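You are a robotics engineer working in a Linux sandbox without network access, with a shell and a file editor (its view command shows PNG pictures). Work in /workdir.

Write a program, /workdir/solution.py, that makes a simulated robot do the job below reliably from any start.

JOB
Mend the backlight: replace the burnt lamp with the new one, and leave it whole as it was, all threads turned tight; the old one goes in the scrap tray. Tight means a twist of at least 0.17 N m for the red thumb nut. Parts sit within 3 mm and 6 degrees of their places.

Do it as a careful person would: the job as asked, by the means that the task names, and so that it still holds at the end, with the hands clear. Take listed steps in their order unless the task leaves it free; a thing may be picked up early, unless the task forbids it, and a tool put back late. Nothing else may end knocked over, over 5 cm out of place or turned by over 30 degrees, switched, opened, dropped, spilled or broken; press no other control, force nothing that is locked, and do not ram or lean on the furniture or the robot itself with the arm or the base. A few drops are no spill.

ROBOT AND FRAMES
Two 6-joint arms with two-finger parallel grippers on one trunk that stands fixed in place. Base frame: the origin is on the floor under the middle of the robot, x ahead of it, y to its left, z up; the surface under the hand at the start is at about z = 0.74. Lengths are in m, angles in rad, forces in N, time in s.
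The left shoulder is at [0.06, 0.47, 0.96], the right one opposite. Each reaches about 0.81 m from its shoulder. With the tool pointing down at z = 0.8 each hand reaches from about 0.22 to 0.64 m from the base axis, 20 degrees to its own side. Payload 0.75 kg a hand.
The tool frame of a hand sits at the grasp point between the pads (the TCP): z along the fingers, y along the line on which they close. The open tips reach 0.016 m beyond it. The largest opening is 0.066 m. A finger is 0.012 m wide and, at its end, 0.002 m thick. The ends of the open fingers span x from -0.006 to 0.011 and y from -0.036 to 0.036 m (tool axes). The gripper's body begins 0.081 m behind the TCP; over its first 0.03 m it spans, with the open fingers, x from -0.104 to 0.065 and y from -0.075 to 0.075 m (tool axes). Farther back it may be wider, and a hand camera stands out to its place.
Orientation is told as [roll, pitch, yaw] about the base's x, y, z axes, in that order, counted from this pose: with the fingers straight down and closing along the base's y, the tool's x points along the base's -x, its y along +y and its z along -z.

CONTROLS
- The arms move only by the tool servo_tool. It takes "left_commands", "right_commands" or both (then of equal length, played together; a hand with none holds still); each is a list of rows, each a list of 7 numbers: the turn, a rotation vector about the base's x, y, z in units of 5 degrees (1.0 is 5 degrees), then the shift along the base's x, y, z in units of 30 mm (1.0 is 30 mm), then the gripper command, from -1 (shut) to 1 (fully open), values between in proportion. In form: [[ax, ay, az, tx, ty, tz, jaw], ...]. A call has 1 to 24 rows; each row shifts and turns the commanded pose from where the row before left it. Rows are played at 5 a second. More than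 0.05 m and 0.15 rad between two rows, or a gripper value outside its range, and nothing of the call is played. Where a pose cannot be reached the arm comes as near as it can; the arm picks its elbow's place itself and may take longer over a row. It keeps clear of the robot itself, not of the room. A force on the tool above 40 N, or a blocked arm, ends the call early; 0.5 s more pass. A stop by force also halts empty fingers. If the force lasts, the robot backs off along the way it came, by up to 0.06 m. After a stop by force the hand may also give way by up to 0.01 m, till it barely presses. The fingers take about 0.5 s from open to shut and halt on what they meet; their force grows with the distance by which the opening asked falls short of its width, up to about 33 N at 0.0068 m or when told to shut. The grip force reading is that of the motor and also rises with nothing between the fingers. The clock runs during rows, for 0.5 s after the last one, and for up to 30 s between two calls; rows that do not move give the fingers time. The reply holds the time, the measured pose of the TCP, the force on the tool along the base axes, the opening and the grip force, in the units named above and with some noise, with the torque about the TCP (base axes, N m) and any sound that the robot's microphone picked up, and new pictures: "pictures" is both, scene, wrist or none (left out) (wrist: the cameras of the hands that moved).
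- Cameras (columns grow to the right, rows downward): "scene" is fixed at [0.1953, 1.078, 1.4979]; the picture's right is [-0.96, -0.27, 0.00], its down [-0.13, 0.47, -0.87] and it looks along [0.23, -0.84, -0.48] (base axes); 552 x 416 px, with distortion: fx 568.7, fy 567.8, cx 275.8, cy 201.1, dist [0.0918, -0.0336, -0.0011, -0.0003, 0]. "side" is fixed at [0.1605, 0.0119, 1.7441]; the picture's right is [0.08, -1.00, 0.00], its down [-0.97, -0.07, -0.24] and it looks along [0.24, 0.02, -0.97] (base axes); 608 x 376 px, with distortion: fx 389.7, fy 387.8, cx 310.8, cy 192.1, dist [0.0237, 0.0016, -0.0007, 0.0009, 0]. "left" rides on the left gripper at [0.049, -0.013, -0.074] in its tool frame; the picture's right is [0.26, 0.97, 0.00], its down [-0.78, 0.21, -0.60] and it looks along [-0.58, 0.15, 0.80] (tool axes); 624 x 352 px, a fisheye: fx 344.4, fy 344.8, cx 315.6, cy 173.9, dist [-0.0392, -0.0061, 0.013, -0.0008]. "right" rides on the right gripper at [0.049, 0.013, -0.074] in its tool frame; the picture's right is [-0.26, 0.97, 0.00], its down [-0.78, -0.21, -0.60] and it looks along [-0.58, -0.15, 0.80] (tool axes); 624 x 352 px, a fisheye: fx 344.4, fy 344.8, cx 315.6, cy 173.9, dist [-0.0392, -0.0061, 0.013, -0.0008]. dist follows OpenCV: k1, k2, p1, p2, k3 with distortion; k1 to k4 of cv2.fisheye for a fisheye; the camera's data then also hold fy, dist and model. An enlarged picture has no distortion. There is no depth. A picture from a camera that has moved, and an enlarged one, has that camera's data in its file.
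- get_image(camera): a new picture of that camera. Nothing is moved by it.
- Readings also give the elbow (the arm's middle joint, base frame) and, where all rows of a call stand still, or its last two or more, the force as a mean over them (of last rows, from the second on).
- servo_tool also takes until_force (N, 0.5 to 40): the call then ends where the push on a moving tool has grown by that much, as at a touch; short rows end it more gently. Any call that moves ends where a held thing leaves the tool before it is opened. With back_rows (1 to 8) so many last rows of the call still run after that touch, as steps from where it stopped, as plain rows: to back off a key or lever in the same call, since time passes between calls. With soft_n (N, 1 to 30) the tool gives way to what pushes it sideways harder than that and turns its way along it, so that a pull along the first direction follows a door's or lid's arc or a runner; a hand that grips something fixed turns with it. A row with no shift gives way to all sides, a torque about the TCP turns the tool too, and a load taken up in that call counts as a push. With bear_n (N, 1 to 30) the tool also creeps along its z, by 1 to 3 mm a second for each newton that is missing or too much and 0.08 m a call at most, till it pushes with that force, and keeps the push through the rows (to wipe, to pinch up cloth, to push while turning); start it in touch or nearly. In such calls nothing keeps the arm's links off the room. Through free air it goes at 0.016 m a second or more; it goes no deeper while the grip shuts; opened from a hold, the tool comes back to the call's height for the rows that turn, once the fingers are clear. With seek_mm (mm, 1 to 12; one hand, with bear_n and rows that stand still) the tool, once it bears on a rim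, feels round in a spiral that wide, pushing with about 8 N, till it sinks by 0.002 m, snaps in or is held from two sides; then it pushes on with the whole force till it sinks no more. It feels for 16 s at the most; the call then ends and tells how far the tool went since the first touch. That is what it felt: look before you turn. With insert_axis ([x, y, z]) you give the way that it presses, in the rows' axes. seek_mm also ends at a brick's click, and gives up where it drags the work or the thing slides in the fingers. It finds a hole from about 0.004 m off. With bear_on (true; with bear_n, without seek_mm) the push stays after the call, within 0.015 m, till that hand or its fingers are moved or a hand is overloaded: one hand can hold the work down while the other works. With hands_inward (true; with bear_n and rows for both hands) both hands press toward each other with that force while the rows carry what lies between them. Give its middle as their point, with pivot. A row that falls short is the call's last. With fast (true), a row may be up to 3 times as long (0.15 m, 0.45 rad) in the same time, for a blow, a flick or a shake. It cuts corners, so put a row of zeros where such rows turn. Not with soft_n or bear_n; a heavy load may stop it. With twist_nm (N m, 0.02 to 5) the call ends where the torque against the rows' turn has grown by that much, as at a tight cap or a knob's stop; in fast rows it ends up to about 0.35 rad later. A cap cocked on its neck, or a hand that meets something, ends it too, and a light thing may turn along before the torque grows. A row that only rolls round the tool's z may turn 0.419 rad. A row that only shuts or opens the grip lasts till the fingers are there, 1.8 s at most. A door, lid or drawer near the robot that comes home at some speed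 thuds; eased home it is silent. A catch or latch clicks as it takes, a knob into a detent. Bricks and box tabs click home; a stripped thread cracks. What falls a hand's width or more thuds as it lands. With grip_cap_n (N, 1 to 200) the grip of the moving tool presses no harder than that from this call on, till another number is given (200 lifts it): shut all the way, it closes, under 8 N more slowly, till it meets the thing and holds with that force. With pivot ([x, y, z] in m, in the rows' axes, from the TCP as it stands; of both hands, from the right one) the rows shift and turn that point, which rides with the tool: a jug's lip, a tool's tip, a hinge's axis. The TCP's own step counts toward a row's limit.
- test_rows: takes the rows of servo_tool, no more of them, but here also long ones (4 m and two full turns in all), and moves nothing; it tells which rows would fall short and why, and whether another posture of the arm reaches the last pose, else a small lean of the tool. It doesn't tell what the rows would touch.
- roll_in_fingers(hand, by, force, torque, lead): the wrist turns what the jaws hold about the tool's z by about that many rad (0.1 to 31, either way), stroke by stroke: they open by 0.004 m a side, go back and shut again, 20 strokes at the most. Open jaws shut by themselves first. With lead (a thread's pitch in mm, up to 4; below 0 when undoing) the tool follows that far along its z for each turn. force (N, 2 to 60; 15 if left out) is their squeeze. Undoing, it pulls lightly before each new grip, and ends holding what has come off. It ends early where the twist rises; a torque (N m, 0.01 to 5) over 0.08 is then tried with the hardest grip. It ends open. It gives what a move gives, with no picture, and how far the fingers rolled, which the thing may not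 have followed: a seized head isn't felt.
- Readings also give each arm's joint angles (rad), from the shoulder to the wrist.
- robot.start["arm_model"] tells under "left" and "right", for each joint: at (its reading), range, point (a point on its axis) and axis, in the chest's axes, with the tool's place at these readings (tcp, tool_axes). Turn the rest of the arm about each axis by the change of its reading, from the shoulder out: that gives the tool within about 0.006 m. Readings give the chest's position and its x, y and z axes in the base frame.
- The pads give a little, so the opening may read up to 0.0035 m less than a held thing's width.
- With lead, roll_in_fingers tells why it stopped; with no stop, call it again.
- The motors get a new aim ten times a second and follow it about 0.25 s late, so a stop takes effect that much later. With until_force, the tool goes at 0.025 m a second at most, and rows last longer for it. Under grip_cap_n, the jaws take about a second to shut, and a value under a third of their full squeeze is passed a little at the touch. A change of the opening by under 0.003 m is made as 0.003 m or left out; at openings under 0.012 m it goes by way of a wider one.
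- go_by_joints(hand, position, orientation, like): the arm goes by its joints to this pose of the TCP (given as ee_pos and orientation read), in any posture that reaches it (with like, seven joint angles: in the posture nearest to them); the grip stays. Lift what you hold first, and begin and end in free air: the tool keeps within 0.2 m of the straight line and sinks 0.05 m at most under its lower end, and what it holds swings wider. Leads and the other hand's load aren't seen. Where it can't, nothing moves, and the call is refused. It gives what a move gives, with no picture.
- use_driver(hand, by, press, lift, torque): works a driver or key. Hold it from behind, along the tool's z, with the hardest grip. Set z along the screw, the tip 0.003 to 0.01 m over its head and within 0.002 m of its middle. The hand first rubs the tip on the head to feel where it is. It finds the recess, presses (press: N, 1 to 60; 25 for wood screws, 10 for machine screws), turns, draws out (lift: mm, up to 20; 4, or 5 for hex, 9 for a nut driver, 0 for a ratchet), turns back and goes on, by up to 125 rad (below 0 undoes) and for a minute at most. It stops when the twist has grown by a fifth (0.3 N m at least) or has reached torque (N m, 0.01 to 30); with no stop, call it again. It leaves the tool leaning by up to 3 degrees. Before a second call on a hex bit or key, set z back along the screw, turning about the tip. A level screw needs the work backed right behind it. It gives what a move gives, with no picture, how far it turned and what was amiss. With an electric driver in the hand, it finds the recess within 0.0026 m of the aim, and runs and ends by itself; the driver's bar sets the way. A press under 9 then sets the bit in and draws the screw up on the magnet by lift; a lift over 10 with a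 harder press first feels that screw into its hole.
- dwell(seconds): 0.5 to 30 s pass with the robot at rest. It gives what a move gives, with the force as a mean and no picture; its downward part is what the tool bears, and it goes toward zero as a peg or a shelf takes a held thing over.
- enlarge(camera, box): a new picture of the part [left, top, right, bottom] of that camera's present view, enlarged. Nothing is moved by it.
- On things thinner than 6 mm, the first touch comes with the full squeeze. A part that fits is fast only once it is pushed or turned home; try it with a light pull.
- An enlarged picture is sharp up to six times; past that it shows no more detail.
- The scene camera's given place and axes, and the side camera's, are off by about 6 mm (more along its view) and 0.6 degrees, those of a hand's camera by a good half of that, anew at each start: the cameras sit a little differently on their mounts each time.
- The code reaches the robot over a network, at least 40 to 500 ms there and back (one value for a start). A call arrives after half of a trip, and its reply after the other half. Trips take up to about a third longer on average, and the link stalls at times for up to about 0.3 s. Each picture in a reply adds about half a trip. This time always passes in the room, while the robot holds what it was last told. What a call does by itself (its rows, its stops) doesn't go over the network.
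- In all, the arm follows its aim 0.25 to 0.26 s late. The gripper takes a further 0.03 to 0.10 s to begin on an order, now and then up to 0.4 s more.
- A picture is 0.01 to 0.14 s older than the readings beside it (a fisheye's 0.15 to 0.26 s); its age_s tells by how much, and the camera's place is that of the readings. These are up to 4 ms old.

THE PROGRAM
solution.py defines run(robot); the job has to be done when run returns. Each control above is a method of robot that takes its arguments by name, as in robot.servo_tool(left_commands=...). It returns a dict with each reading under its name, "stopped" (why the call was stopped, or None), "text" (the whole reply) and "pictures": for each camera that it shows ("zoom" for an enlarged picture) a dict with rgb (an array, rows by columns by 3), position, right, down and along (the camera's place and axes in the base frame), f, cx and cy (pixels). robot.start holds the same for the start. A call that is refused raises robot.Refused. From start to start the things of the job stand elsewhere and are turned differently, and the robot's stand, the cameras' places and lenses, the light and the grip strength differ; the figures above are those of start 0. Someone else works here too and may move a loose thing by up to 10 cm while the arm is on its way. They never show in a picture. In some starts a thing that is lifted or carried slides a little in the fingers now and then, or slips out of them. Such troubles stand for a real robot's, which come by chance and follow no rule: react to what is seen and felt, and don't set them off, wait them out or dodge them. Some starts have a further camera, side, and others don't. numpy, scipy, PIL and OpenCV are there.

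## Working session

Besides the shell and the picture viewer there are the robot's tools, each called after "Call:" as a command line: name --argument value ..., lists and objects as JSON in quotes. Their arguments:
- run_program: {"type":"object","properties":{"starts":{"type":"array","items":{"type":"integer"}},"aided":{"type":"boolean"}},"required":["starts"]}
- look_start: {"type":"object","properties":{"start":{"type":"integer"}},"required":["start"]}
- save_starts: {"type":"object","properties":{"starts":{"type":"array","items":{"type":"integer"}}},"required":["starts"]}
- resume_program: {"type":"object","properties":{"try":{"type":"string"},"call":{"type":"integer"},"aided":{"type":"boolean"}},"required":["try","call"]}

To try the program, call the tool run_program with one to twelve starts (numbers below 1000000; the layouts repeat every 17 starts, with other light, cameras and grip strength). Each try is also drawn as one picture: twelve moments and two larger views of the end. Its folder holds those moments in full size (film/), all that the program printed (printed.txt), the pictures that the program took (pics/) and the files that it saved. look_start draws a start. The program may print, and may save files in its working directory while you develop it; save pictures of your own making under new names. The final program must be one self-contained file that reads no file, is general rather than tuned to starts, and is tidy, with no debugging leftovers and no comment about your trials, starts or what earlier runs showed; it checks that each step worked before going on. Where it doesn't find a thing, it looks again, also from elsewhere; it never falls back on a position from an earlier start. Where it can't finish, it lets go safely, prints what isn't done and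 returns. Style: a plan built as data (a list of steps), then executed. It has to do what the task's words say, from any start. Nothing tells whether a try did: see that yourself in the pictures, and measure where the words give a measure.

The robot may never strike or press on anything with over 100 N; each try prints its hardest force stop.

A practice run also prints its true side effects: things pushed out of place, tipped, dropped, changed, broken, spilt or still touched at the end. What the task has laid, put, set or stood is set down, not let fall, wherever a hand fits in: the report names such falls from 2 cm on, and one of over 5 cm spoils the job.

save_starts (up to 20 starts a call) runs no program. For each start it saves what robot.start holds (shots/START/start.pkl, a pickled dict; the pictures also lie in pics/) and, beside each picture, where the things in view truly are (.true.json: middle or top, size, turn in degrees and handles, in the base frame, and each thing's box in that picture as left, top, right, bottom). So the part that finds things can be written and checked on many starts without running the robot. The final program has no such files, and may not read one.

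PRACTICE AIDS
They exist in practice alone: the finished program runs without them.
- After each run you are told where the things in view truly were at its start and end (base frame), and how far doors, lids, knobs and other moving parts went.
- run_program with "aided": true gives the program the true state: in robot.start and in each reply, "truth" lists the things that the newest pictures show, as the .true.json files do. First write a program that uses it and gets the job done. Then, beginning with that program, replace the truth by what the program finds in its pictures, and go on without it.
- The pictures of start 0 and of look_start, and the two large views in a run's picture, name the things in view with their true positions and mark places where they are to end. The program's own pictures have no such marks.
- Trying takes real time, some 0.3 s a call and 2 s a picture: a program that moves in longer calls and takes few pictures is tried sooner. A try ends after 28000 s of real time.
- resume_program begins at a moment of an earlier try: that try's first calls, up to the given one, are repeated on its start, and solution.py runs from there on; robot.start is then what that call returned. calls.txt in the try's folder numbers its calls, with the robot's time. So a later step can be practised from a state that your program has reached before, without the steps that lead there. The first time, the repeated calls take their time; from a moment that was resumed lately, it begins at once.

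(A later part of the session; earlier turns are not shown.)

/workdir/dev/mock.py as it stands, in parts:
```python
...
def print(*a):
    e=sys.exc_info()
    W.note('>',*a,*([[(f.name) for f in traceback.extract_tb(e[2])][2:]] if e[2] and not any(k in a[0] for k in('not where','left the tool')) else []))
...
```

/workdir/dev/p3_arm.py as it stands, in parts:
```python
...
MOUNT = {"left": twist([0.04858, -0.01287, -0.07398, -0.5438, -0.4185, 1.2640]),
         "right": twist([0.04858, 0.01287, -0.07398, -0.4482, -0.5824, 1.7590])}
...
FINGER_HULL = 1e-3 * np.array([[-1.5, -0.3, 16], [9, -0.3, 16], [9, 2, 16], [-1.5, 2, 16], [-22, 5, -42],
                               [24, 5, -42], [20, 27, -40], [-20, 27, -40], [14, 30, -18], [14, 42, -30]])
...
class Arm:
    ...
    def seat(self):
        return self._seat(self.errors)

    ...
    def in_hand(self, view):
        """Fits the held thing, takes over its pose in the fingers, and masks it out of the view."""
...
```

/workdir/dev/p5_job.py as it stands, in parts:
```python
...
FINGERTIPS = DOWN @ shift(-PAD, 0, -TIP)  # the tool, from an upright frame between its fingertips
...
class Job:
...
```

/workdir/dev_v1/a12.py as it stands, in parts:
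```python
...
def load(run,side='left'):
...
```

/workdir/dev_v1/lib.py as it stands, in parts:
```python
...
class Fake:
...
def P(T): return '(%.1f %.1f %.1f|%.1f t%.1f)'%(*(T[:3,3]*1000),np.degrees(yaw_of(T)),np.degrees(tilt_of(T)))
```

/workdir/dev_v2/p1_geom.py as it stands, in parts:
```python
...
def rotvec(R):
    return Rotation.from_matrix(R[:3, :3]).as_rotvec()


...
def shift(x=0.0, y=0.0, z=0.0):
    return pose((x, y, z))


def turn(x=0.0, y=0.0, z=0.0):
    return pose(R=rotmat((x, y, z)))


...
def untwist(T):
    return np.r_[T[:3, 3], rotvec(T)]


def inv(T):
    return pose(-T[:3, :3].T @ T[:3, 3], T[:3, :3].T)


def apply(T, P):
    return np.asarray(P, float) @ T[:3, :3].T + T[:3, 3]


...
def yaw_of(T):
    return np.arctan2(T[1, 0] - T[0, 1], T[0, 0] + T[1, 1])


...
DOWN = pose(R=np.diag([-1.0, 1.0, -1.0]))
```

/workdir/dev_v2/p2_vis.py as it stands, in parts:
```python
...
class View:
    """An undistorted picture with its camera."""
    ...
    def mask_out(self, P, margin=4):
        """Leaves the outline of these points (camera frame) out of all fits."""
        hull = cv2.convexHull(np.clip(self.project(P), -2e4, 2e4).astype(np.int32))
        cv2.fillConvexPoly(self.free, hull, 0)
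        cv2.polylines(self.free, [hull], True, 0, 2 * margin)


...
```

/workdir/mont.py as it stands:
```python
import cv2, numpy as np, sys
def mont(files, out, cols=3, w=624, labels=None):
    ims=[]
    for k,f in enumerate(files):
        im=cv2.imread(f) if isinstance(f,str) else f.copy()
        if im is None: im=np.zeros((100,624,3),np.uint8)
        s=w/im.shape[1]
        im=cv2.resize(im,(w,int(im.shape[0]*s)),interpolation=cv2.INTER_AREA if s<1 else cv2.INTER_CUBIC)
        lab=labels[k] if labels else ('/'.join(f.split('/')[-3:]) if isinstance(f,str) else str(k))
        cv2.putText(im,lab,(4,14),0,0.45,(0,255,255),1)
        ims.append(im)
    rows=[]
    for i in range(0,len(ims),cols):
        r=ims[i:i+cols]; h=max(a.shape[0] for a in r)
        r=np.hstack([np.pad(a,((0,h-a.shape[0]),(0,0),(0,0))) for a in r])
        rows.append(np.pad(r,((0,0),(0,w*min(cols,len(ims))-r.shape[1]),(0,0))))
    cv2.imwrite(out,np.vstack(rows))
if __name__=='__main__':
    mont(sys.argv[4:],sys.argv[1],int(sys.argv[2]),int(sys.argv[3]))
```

```bash
cd /workdir; python3 - <<'E'
import pickle,numpy as np
for run,n in (('036_start3',400),('040_start15',367),('045_start28',390),('045_start28',502),('045_start30',344)):
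    C=pickle.load(open('runs/%s/calls.pkl'%run,'rb'))
    print(run,n,type(C[0]),len(C))
    for i in range(n-9,n+1):
        c=C[i]
        try: r=c[2]
        except Exception: r=c
        if not isinstance(r,dict): continue
        for side in ('left','right'):
            if side+'_ee_pos' in r and r[side+'_gripper_width']<0.064 and str(c[1]).count(side): print('  ',i+1,r.get('t'),side,np.round(np.array(r[side+'_ee_pos'])*1000),r[side+'_gripper_width'],len(c[1].get(side+'_commands',[])),str(r.get('stopped'))[:50])
E
```

```text
036_start3 400 <class 'dict'> 2Traceback (most recent call last):
  File "<stdin>", line 6, in <module>
IndexError: tuple index out of range
```

```bash
cd /workdir; python3 - <<'E'
import pickle,numpy as np
for run,n in (('036_start3',400),('040_start15',367),('045_start28',390),('045_start28',502),('045_start30',344)):
    C=pickle.load(open('runs/%s/calls.pkl'%run,'rb'))[1]
    print(run,n,len(C))
    for i in range(n-10,n+1):
        c=C[i]; r=c[2]
        for side in ('left','right'):
            if side+'_ee_pos' in r and side+'_commands' in c[1] and r[side+'_gripper_width']<0.064: print('  ',i+1,r.get('t'),side,np.round(np.array(r[side+'_ee_pos'])*1000),r[side+'_gripper_width'],len(c[1].get(side+'_commands',[])),str(r.get('stopped'))[:50])
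E
```

```text
036_start3 400 798
   392 576.7 left [307. 150. 786.] 0.048 1 None
   393 578.0 left [307. 149. 767.] 0.048 3 None
   394 578.9 left [307. 149. 767.] 0.048 1 None
   395 579.9 left [307. 149. 767.] 0.048 1 None
   396 581.4 left [308. 149. 767.] 0.033 3 None
   397 582.9 left [307. 150. 778.] 0.033 4 None
   398 583.8 left [307. 150. 778.] 0.033 1 None
   400 586.8 left [308. 153. 862.] 0.0 7 stopped in row 7 (left hand): the held thing left 
   401 588.2 left [308. 153. 862.] 0.0141 3 None
040_start15 367 450
   358 497.1 left [376. 101. 808.] 0.0479 1 None
   360 498.7 left [375. 100. 788.] 0.0479 4 None
   361 499.5 left [375. 101. 787.] 0.0479 1 None
   362 500.3 left [375. 101. 787.] 0.0479 1 None
   363 501.7 left [375. 101. 787.] 0.0331 3 None
   364 503.1 left [374. 102. 799.] 0.0331 4 None
   365 504.0 left [374. 102. 800.] 0.0331 1 None
   367 506.0 left [374. 102. 842.] 0.0 6 stopped in row 4 (left hand): the held thing left 
   368 507.5 left [374. 102. 842.] 0.0141 3 None
045_start28 390 515
   381 491.9 left [442. 169. 788.] 0.048 4 None
   382 492.6 left [442. 169. 786.] 0.048 1 None
   383 493.4 left [442. 170. 786.] 0.048 1 None
   384 494.2 left [441. 170. 786.] 0.048 1 None
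   385 495.5 left [441. 170. 786.] 0.033 3 None
   386 496.9 left [441. 170. 801.] 0.033 4 None
   387 497.6 left [441. 170. 801.] 0.033 1 None
   389 499.3 left [440. 171. 865.] 0.033 5 None
   390 502.3 left [387.  69. 868.] 0.0 16 stopped in row 10 (left hand): the held thing left
   391 503.7 left [388.  69. 868.] 0.0141 3 None
045_start28 502 515
   495 625.2 left [445. 370. 778.] 0.055 3 None
   496 626.6 left [442. 371. 789.] 0.055 4 None
   497 627.3 left [442. 371. 789.] 0.055 1 None
   499 629.8 left [440. 370. 864.] 0.0557 6 None
   500 632.9 left [438. 171. 864.] 0.055 13 None
   501 633.7 left [439. 171. 864.] 0.055 1 None
   503 636.9 left [446. 368. 866.] 0.055 12 None
045_start30 344 827
   335 473.7 left [444. 166. 785.] 0.0479 1 None
   336 474.5 left [444. 166. 785.] 0.0479 1 None
   337 475.3 left [443. 166. 785.] 0.0479 1 None
   338 476.7 left [443. 166. 785.] 0.033 3 None
   339 478.2 left [441. 167. 798.] 0.033 4 None
   340 479.0 left [442. 167. 799.] 0.033 1 None
   342 481.1 left [440. 168. 863.] 0.033 6 None
   343 484.5 left [320. -26. 865.] 0.033 14 None
   344 487.1 left [323. -28. 788.] 0.0 7 stopped in row 7 (left hand): the held thing left 
   345 489.4 left [323. -28. 788.] 0.0139 3 None
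```

```bash
cd /workdir; pkill -f mock.py; cat dev/p1_geom.py dev/p2_vis.py dev/p3_arm.py dev/p4_shapes.py dev/p5_job.py > solution.py; python3 -m py_compile solution.py; python3 -m pyflakes solution.py 2>&1 | head; cp solution.py dev/final_v3.py; mkdir -p dev_v3; cp dev/p[1-5]_*.py dev_v3/; wc solution.py; awk 'length>130' solution.py | wc -l
```

```text
python3.13: No module named pyflakes
 1602  9291 76605 solution.py
0
```

Call:
run_program --starts '[40,41,42,43]'

```text
start 40: the program ran to its end; ended at 1139 s after 898 calls; force stops 0; side effects: none; picture: runs/054_start40/film.png
truly, at the start (base frame, m): new lamp middle [0.336, -0.08, 0.753], turned 138.0 degrees; white reflector middle [0.475, 0.04, 0.774], turned -90.0 degrees; blue diffuser frame middle [0.475, 0.04, 0.788], turned -90.0 degrees; opal pane middle [0.475, 0.04, 0.796], turned -90.0 degrees; wooden field frame middle [0.475, 0.04, 0.806], turned -90.0 degrees; red thumb nut middle [0.475, 0.108, 0.819], turned -90.0 degrees; red thumb nut middle [0.475, -0.028, 0.819], turned -90.0 degrees; scrap tray top [0.52, -0.195, 0.752], turned 90.0 degrees; scrap tray middle [0.52, -0.195, 0.76], turned -90.0 degrees; backlight base middle [0.475, 0.04, 0.786], turned -90.0 degrees; repair kit board middle [0.45, 0.04, 0.748], turned -90.0 degrees; backlight leaflet middle [0.742, 0.015, 0.873], turned -85.0 degrees
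truly, at the end (base frame, m): new lamp middle [0.475, 0.042, 0.769], turned 89.0 degrees; white reflector middle [0.475, 0.041, 0.774], turned -91.0 degrees; blue diffuser frame middle [0.475, 0.041, 0.788], turned -91.0 degrees; opal pane middle [0.475, 0.041, 0.796], turned -91.0 degrees; wooden field frame middle [0.475, 0.041, 0.806], turned -91.0 degrees; red thumb nut middle [0.475, 0.11, 0.819], turned -63.0 degrees; red thumb nut middle [0.473, -0.026, 0.819], turned -92.0 degrees; burnt lamp middle [0.521, -0.193, 0.757], turned -90.0 degrees; scrap tray top [0.52, -0.195, 0.752], turned 90.0 degrees; scrap tray middle [0.52, -0.195, 0.76], turned -90.0 degrees; repair kit board middle [0.45, 0.04, 0.748], turned -90.0 degrees; backlight base middle [0.474, 0.042, 0.786], turned -91.0 degrees
put the near thumb nut on its stud: the thumb nut is not where it was
The backlight is mended.

start 41: the program ran to its end; ended at 1134 s after 941 calls; force stops 0; side effects: none; picture: runs/054_start41/film.png
truly, at the start (base frame, m): new lamp middle [0.32, -0.27, 0.753], turned -130.0 degrees; white reflector middle [0.475, 0.04, 0.774], turned -90.0 degrees; blue diffuser frame middle [0.475, 0.04, 0.788], turned -90.0 degrees; opal pane middle [0.475, 0.04, 0.796], turned -90.0 degrees; wooden field frame middle [0.475, 0.04, 0.806], turned -90.0 degrees; red thumb nut middle [0.475, 0.108, 0.819], turned -90.0 degrees; red thumb nut middle [0.475, -0.028, 0.819], turned -90.0 degrees; scrap tray top [0.52, -0.195, 0.752], turned 90.0 degrees; repair kit board middle [0.45, 0.04, 0.748], turned -90.0 degrees; backlight base middle [0.475, 0.04, 0.786], turned -90.0 degrees; scrap tray middle [0.52, -0.195, 0.76], turned -90.0 degrees
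truly, at the end (base frame, m): new lamp middle [0.474, 0.041, 0.769], turned 90.0 degrees; white reflector middle [0.474, 0.041, 0.774], turned -90.0 degrees; blue diffuser frame middle [0.474, 0.041, 0.788], turned -90.0 degrees; opal pane middle [0.474, 0.041, 0.796], turned -90.0 degrees; wooden field frame middle [0.474, 0.041, 0.806], turned -90.0 degrees; red thumb nut middle [0.473, 0.108, 0.819], turned -62.0 degrees; red thumb nut middle [0.474, -0.028, 0.819], turned -124.0 degrees; burnt lamp middle [0.521, -0.194, 0.757], turned -90.0 degrees; scrap tray top [0.52, -0.195, 0.752], turned 90.0 degrees; scrap tray middle [0.52, -0.195, 0.76], turned -90.0 degrees; repair kit board middle [0.45, 0.04, 0.748], turned -90.0 degrees; backlight base middle [0.474, 0.04, 0.786], turned -90.0 degrees
The backlight is mended.

start 42: the program ran to its end; ended at 827 s after 442 calls; force stops 1, the hardest at 40 N; side effects: lb base was pushed out of place; picture: runs/054_start42/film.png
truly, at the start (base frame, m): new lamp middle [0.326, -0.227, 0.753], turned 42.0 degrees; white reflector middle [0.475, 0.04, 0.774], turned -90.0 degrees; blue diffuser frame middle [0.475, 0.04, 0.788], turned -90.0 degrees; opal pane middle [0.475, 0.04, 0.796], turned -90.0 degrees; wooden field frame middle [0.475, 0.04, 0.806], turned -90.0 degrees; red thumb nut middle [0.475, 0.108, 0.819], turned -90.0 degrees; red thumb nut middle [0.475, -0.028, 0.819], turned -90.0 degrees; scrap tray top [0.52, -0.195, 0.752], turned 90.0 degrees; scrap tray middle [0.52, -0.195, 0.76], turned -90.0 degrees; repair kit board middle [0.45, 0.04, 0.748], turned -90.0 degrees; backlight base middle [0.475, 0.04, 0.786], turned -90.0 degrees
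truly, at the end (base frame, m): new lamp middle [0.387, 0.27, 0.753], turned 1.0 degrees; white reflector middle [0.369, 0.126, 0.774], turned -91.0 degrees; blue diffuser frame middle [0.413, 0.11, 0.771], turned -91.0 degrees; opal pane middle [0.426, 0.11, 0.771], turned -91.0 degrees; wooden field frame middle [0.389, 0.113, 0.813], turned -90.0 degrees; red thumb nut middle [0.308, 0.174, 0.755], turned -59.0 degrees; red thumb nut middle [0.307, 0.049, 0.755], turned -49.0 degrees; burnt lamp middle [0.369, 0.125, 0.769], turned -90.0 degrees; scrap tray top [0.52, -0.195, 0.752], turned 90.0 degrees; backlight base middle [0.369, 0.126, 0.786], turned -91.0 degrees; repair kit board middle [0.45, 0.04, 0.748], turned -90.0 degrees; backlight leaflet middle [0.755, 0.02, 0.873], turned -78.0 degrees; scrap tray middle [0.52, -0.195, 0.76], turned -90.0 degrees
lift the frames off the studs: the left hand was stopped: stopped in row 12 (left hand): the force on the tool passed its limit at 40 N (the readings are from after the stop); the commanded pose is now the measured one
lift the frames off the studs: the pile of frames has slipped
lift the frames off the studs: the frames have fallen apart
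lift the frames off the studs: the frames have fallen apart
lift the frames off the studs: the frames have fallen apart
lift the frames off the studs: the frames have fallen apart
lift the frames off the studs: the frames have fallen apart
lift the frames off the studs: the frames have fallen apart
Not done: lift the frames off the studs; put the burnt lamp in the scrap tray; set the new lamp on its pins; put the frames back on the studs; put the near thumb nut on its stud; screw it down tight; put the far thumb nut on its stud; screw it down tight; slide the backlight back to its place; clear the hands

start 43: the program ran to its end; ended at 1102 s after 890 calls; force stops 0; side effects: none; picture: runs/054_start43/film.png
truly, at the start (base frame, m): new lamp middle [0.346, 0.06, 0.753], turned -17.0 degrees; white reflector middle [0.475, 0.09, 0.774], turned -90.0 degrees; blue diffuser frame middle [0.475, 0.09, 0.788], turned -90.0 degrees; opal pane middle [0.475, 0.09, 0.796], turned -90.0 degrees; wooden field frame middle [0.475, 0.09, 0.806], turned -90.0 degrees; red thumb nut middle [0.475, 0.158, 0.819], turned -90.0 degrees; red thumb nut middle [0.475, 0.022, 0.819], turned -90.0 degrees; scrap tray top [0.377, -0.158, 0.752], turned -70.0 degrees; backlight base middle [0.475, 0.09, 0.786], turned -90.0 degrees; repair kit board middle [0.45, 0.09, 0.748], turned -90.0 degrees; scrap tray middle [0.377, -0.158, 0.76], turned 110.0 degrees; backlight leaflet middle [0.739, 0.056, 0.873], turned -92.0 degrees
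truly, at the end (base frame, m): new lamp middle [0.475, 0.091, 0.769], turned -89.0 degrees; white reflector middle [0.475, 0.091, 0.774], turned -90.0 degrees; blue diffuser frame middle [0.475, 0.091, 0.788], turned -90.0 degrees; opal pane middle [0.475, 0.091, 0.796], turned -90.0 degrees; wooden field frame middle [0.475, 0.091, 0.806], turned -90.0 degrees; red thumb nut middle [0.474, 0.159, 0.819], turned -55.0 degrees; red thumb nut middle [0.475, 0.023, 0.819], turned -74.0 degrees; burnt lamp middle [0.378, -0.157, 0.757], turned -70.0 degrees; scrap tray top [0.377, -0.158, 0.752], turned -70.0 degrees; scrap tray middle [0.377, -0.158, 0.76], turned 110.0 degrees; repair kit board middle [0.45, 0.09, 0.748], turned -90.0 degrees; backlight base middle [0.475, 0.091, 0.786], turned -90.0 degrees
The backlight is mended.
```

```bash
cd /workdir; ls runs/054_start42 runs/054_start42/film; ls runs/054_start42/pics | grep png | tail -45 | tr '\n' ' '; sed -n 325,400p runs/054_start42/calls.txt | tr '\n' ';'
```

```text
runs/054_start42:
calls.txt
film
film.png
pics
printed.txt
solution.py

runs/054_start42/film:
00_0s.png
01_36s.png
02_74s.png
03_98s.png
04_140s.png
05_197s.png
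06_276s.png
07_380s.png
08_527s.png
09_621s.png
10_725s.png
11_827s.png
190_zoom.png 195_zoom.png 200_zoom.png 205_zoom.png 211_zoom.png 222_zoom.png 234_zoom.png 241_zoom.png 250_zoom.png 260_zoom.png 268_zoom.png 275_zoom.png 285_zoom.png 290_zoom.png 297_zoom.png 302_zoom.png 306_zoom.png 313_zoom.png 323_zoom.png 331_zoom.png 339_zoom.png 346_zoom.png 353_zoom.png 362_zoom.png 369_zoom.png 377_zoom.png 382_zoom.png 388_zoom.png 392_zoom.png 397_zoom.png 410_zoom.png 415_zoom.png 423_zoom.png 430_zoom.png 438_zoom.png 443_zoom.png 446_zoom.png 454_zoom.png 462_zoom.png 465_zoom.png 469_zoom.png 472_zoom.png 476_zoom.png 480_zoom.png 484_zoom.png 325 617.5 s servo_tool;326 619.4 s servo_tool;327 620.6 s servo_tool;328 621.1 s enlarge;329 623.0 s servo_tool;330 625.1 s servo_tool;331 627.8 s servo_tool;332 629.1 s servo_tool;333 629.6 s enlarge;334 632.2 s servo_tool;335 633.5 s servo_tool;336 635.6 s servo_tool;337 638.3 s servo_tool;338 639.6 s servo_tool;339 640.3 s enlarge;340 642.5 s servo_tool;341 647.2 s servo_tool;342 648.6 s servo_tool;343 649.1 s enlarge;344 651.4 s servo_tool;345 653.5 s servo_tool;346 654.8 s servo_tool;347 655.4 s enlarge;348 658.6 s servo_tool;349 659.9 s servo_tool;350 661.3 s servo_tool;351 662.6 s servo_tool;352 663.8 s servo_tool;353 665.0 s servo_tool;354 667.0 s servo_tool;355 670.5 s servo_tool;356 672.9 s servo_tool;357 674.2 s go_by_joints;358 675.9 s servo_tool;359 677.2 s servo_tool;360 677.7 s enlarge;361 679.8 s servo_tool;362 681.0 s servo_tool;363 682.3 s servo_tool;364 683.5 s servo_tool;365 684.1 s enlarge;366 685.6 s servo_tool;367 686.9 s servo_tool;368 688.1 s servo_tool;369 690.0 s servo_tool;370 692.2 s servo_tool;371 693.6 s servo_tool;372 694.1 s enlarge;373 695.7 s servo_tool;374 697.4 s servo_tool;375 698.6 s servo_tool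;376 700.4 s servo_tool;377 701.8 s servo_tool;378 703.1 s servo_tool;379 703.7 s enlarge;380 706.0 s servo_tool;381 707.2 s servo_tool;382 708.6 s servo_tool;383 709.8 s servo_tool;384 711.1 s servo_tool;385 712.3 s servo_tool;386 713.5 s servo_tool;387 714.1 s enlarge;388 715.6 s servo_tool;389 717.4 s servo_tool;390 719.0 s servo_tool;391 720.3 s servo_tool;392 720.9 s enlarge;393 723.0 s servo_tool;394 724.3 s servo_tool;395 725.0 s enlarge;396 726.5 s servo_tool;397 728.4 s servo_tool;398 729.8 s servo_tool;399 731.9 s servo_tool;400 733.4 s servo_tool;
```

View /workdir/runs/054_start42/film.png

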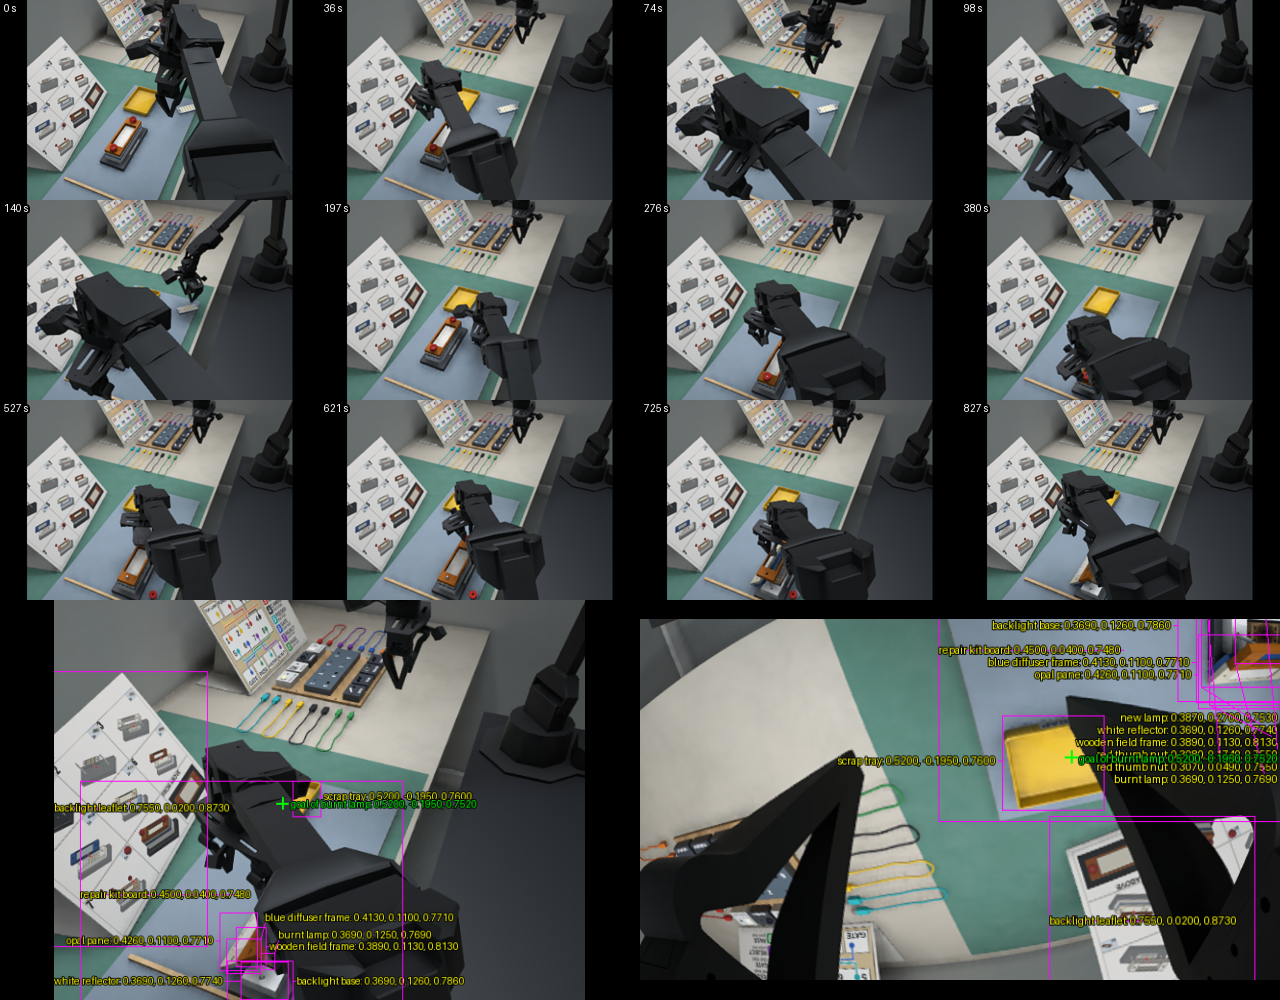

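```bash
cd /workdir/runs/054_start42; grep enlarge calls.txt | tail -22 | tr '\n' ';'; ls pics | grep zoom.png | sort -n | tail -22 | tr '\n' ' '; cd pics; python3 /workdir/mont.py /tmp/m.png 4 400 $(ls | grep zoom.png | sort -n | tail -22 | head -16); for f in $(ls | grep zoom.json | sort -n | tail -22); do python3 -c "
import json;j=json.load(open('$f'));print('$f',[round(x*1000) for x in j['position']],[round(x,2) for x in j['along']])"; done
```

```text
314 596.0 s enlarge;321 611.0 s enlarge;328 621.1 s enlarge;333 629.6 s enlarge;339 640.3 s enlarge;343 649.1 s enlarge;347 655.4 s enlarge;360 677.7 s enlarge;365 684.1 s enlarge;372 694.1 s enlarge;379 703.7 s enlarge;387 714.1 s enlarge;392 720.9 s enlarge;395 725.0 s enlarge;402 735.2 s enlarge;410 750.6 s enlarge;413 757.4 s enlarge;416 765.8 s enlarge;419 773.6 s enlarge;423 786.6 s enlarge;427 797.9 s enlarge;430 805.8 s enlarge;362_zoom.png 369_zoom.png 377_zoom.png 382_zoom.png 388_zoom.png 392_zoom.png 397_zoom.png 410_zoom.png 415_zoom.png 423_zoom.png 430_zoom.png 438_zoom.png 443_zoom.png 446_zoom.png 454_zoom.png 462_zoom.png 465_zoom.png 469_zoom.png 472_zoom.png 476_zoom.png 480_zoom.png 484_zoom.png 362_zoom.json [429, 34, 916] [-0.58, 0.1, -0.81]
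369_zoom.json [427, 35, 915] [-0.58, 0.11, -0.81]
377_zoom.json [425, 36, 929] [-0.58, 0.11, -0.8]
382_zoom.json [350, 40, 857] [-0.59, 0.09, -0.8]
388_zoom.json [350, 41, 906] [-0.59, 0.08, -0.8]
392_zoom.json [368, 163, 954] [0.15, -0.63, -0.77]
397_zoom.json [366, 161, 913] [0.15, -0.63, -0.76]
410_zoom.json [368, 162, 935] [0.14, -0.63, -0.76]
415_zoom.json [380, 162, 931] [0.0, -0.64, -0.77]
423_zoom.json [382, 162, 907] [-0.0, -0.64, -0.77]
430_zoom.json [382, 163, 916] [-0.01, -0.64, -0.77]
438_zoom.json [363, 165, 931] [0.19, -0.64, -0.74]
443_zoom.json [362, 165, 912] [0.19, -0.64, -0.75]
446_zoom.json [363, 164, 910] [0.2, -0.64, -0.74]
454_zoom.json [363, 163, 918] [0.19, -0.64, -0.74]
462_zoom.json [285, 93, 1032] [0.56, 0.1, -0.82]
465_zoom.json [407, 23, 1032] [-0.19, 0.51, -0.84]
469_zoom.json [344, 156, 1010] [0.5, -0.37, -0.78]
472_zoom.json [412, 38, 1014] [-0.05, 0.54, -0.84]
476_zoom.json [478, 138, 1004] [-0.56, -0.28, -0.78]
480_zoom.json [336, 74, 1005] [0.51, 0.24, -0.83]
484_zoom.json [414, 188, 999] [-0.06, -0.65, -0.76]
```

View /tmp/m.png

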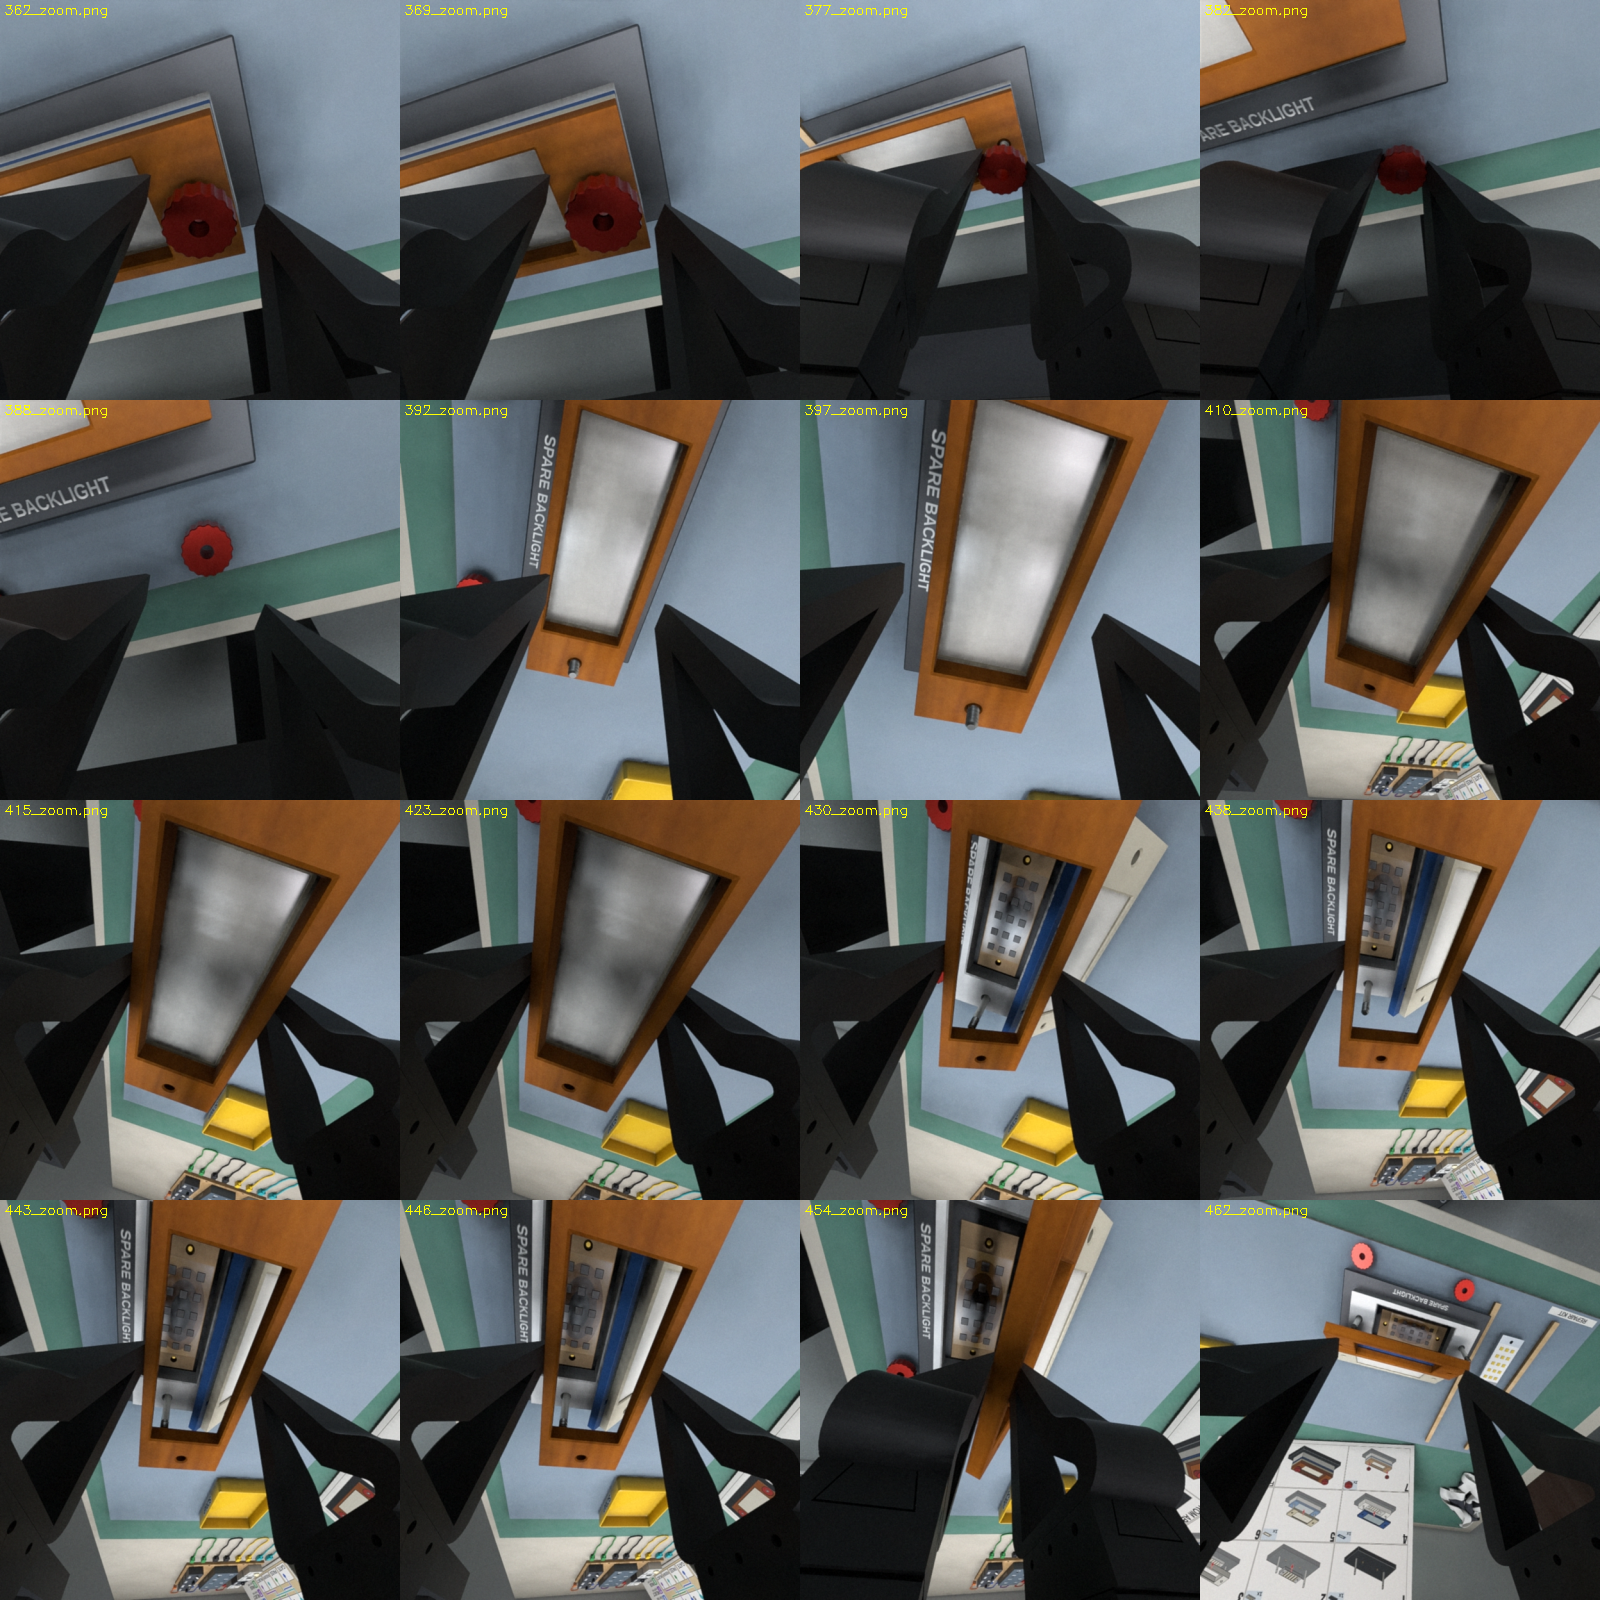

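```bash
cd /workdir; cat > /tmp/a.py <<'E'
import json,os
exec(open('/workdir/dev/lib.py').read())
def load(run,n):
    j=json.load(open('%s/pics/%03d_zoom.json'%(run,n))); j['rgb']=cv2.imread('%s/pics/%03d_zoom.png'%(run,n))[...,::-1]; return View(j)
st=pickle.load(open('shots/8/start.pkl','rb'))
job=Job(Fake(st)); arm=job.left
ims=[]
for n in (392,397,410,415,423,430):
    v=load('runs/054_start42',n); T=v.camera@inv(MOUNT['left'])
    for side in (-1,1): v.mask_out(apply(inv(arm.seat),(FINGER_HULL+[0,0.055/2,0])*[1,side,1]))
    arm.held,arm.hold=job.pile,inv(shift(z=0.005)@FINGERTIPS); h0=arm.hold
    if n>400:
        f=arm.in_hand(v); print(n,'tool',P(T@DOWN),np.degrees(rotvec(T@DOWN@turn(z=-yaw_of(T@DOWN)))).round(1),'hold',(untwist(inv(h0)@arm.seat@f.seen)*[1e3,1e3,1e3,57,57,57]).round(1),f.share,f.count)
    else: print(n,'tool',P(T@DOWN),np.degrees(rotvec(T@DOWN@turn(z=-yaw_of(T@DOWN)))).round(1))
E
python3 /tmp/a.py; cd runs/054_start42; sed -n 343,357p calls.txt; cd ../054_start41/pics; for f in $(ls | grep zoom.json | sort -n | sed -n 40,56p); do python3 -c "
import json;j=json.load(open('$f'));print('$f',[round(x*1000) for x in j['position']],[round(x,2) for x in j['along']])"; done
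```

```text
392 tool (380.3 109.6 883.4|-89.9 t3.7) [-3.6  0.6 -0. ]
397 tool (378.9 107.3 842.8|-90.2 t4.0) [-4.   0.2  0. ]
410 tool (380.4 108.4 864.2|-90.1 t3.8) [-3.7  0.6  0. ] hold [  0.5   5.4 -13.   10.2   0.8  -0.9] 0.8883248730964467 175
415 tool (379.4 107.8 860.3|-89.4 t12.3) [-4.9 11.3 -0. ] hold [  0.6   6.1 -12.8  11.3   0.7  -1. ] 0.9696969696969697 192
423 tool (380.8 107.2 836.0|-89.7 t12.7) [-4.9 11.6  0. ] hold [  0.5   6.2 -12.6  11.6   1.1  -1.1] 0.9595959595959596 190
430 tool (379.1 108.6 844.7|-89.6 t13.1) [-4.3 12.4 -0. ] hold [  1.6  -5.2 -35.5  -4.9   0.7   1.6] 0.9908675799086758 217
343 649.1 s enlarge
344 651.4 s servo_tool
345 653.5 s servo_tool
346 654.8 s servo_tool
347 655.4 s enlarge
348 658.6 s servo_tool
349 659.9 s servo_tool
350 661.3 s servo_tool
351 662.6 s servo_tool
352 663.8 s servo_tool
353 665.0 s servo_tool
354 667.0 s servo_tool
355 670.5 s servo_tool
356 672.9 s servo_tool
357 674.2 s go_by_joints
197_zoom.json [283, 148, 964] [0.67, -0.24, -0.71]
202_zoom.json [422, 174, 943] [-0.59, 0.07, -0.8]
207_zoom.json [423, 174, 909] [-0.59, 0.06, -0.8]
214_zoom.json [420, 174, 906] [-0.59, 0.08, -0.8]
223_zoom.json [423, 175, 909] [-0.59, 0.07, -0.8]
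229_zoom.json [423, 174, 910] [-0.59, 0.07, -0.8]
236_zoom.json [424, 174, 911] [-0.59, 0.06, -0.81]
245_zoom.json [422, 172, 912] [-0.59, 0.08, -0.8]
253_zoom.json [422, 175, 911] [-0.59, 0.07, -0.8]
260_zoom.json [423, 174, 913] [-0.59, 0.07, -0.8]
267_zoom.json [423, 174, 914] [-0.59, 0.07, -0.8]
279_zoom.json [419, 175, 925] [-0.6, 0.08, -0.79]
285_zoom.json [400, 369, 860] [-0.57, -0.17, -0.8]
291_zoom.json [398, 369, 907] [-0.58, -0.15, -0.8]
297_zoom.json [417, 29, 944] [-0.57, 0.19, -0.8]
301_zoom.json [418, 28, 912] [-0.56, 0.18, -0.81]
308_zoom.json [419, 32, 910] [-0.56, 0.17, -0.81]
```

```bash
cd /workdir/runs/054_start42/pics; ls ../../050_start34/pics | grep zoom.png | sort -n | tail -16 | tr '\n' ' '; ls ../../045_start28/pics | grep zoom.png | sort -n | tail -6| tr '\n' ' '; python3 /workdir/mont.py /tmp/m.png 3 560 462_zoom.png 465_zoom.png 469_zoom.png 472_zoom.png 480_zoom.png 484_zoom.png
```

```text
497_zoom.png 500_zoom.png 506_zoom.png 509_zoom.png 514_zoom.png 517_zoom.png 523_zoom.png 530_zoom.png 533_zoom.png 536_zoom.png 539_zoom.png 542_zoom.png 545_zoom.png 548_zoom.png 552_zoom.png 555_zoom.png 548_zoom.png 552_zoom.png 556_zoom.png 559_zoom.png 562_zoom.png 565_zoom.png 
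```

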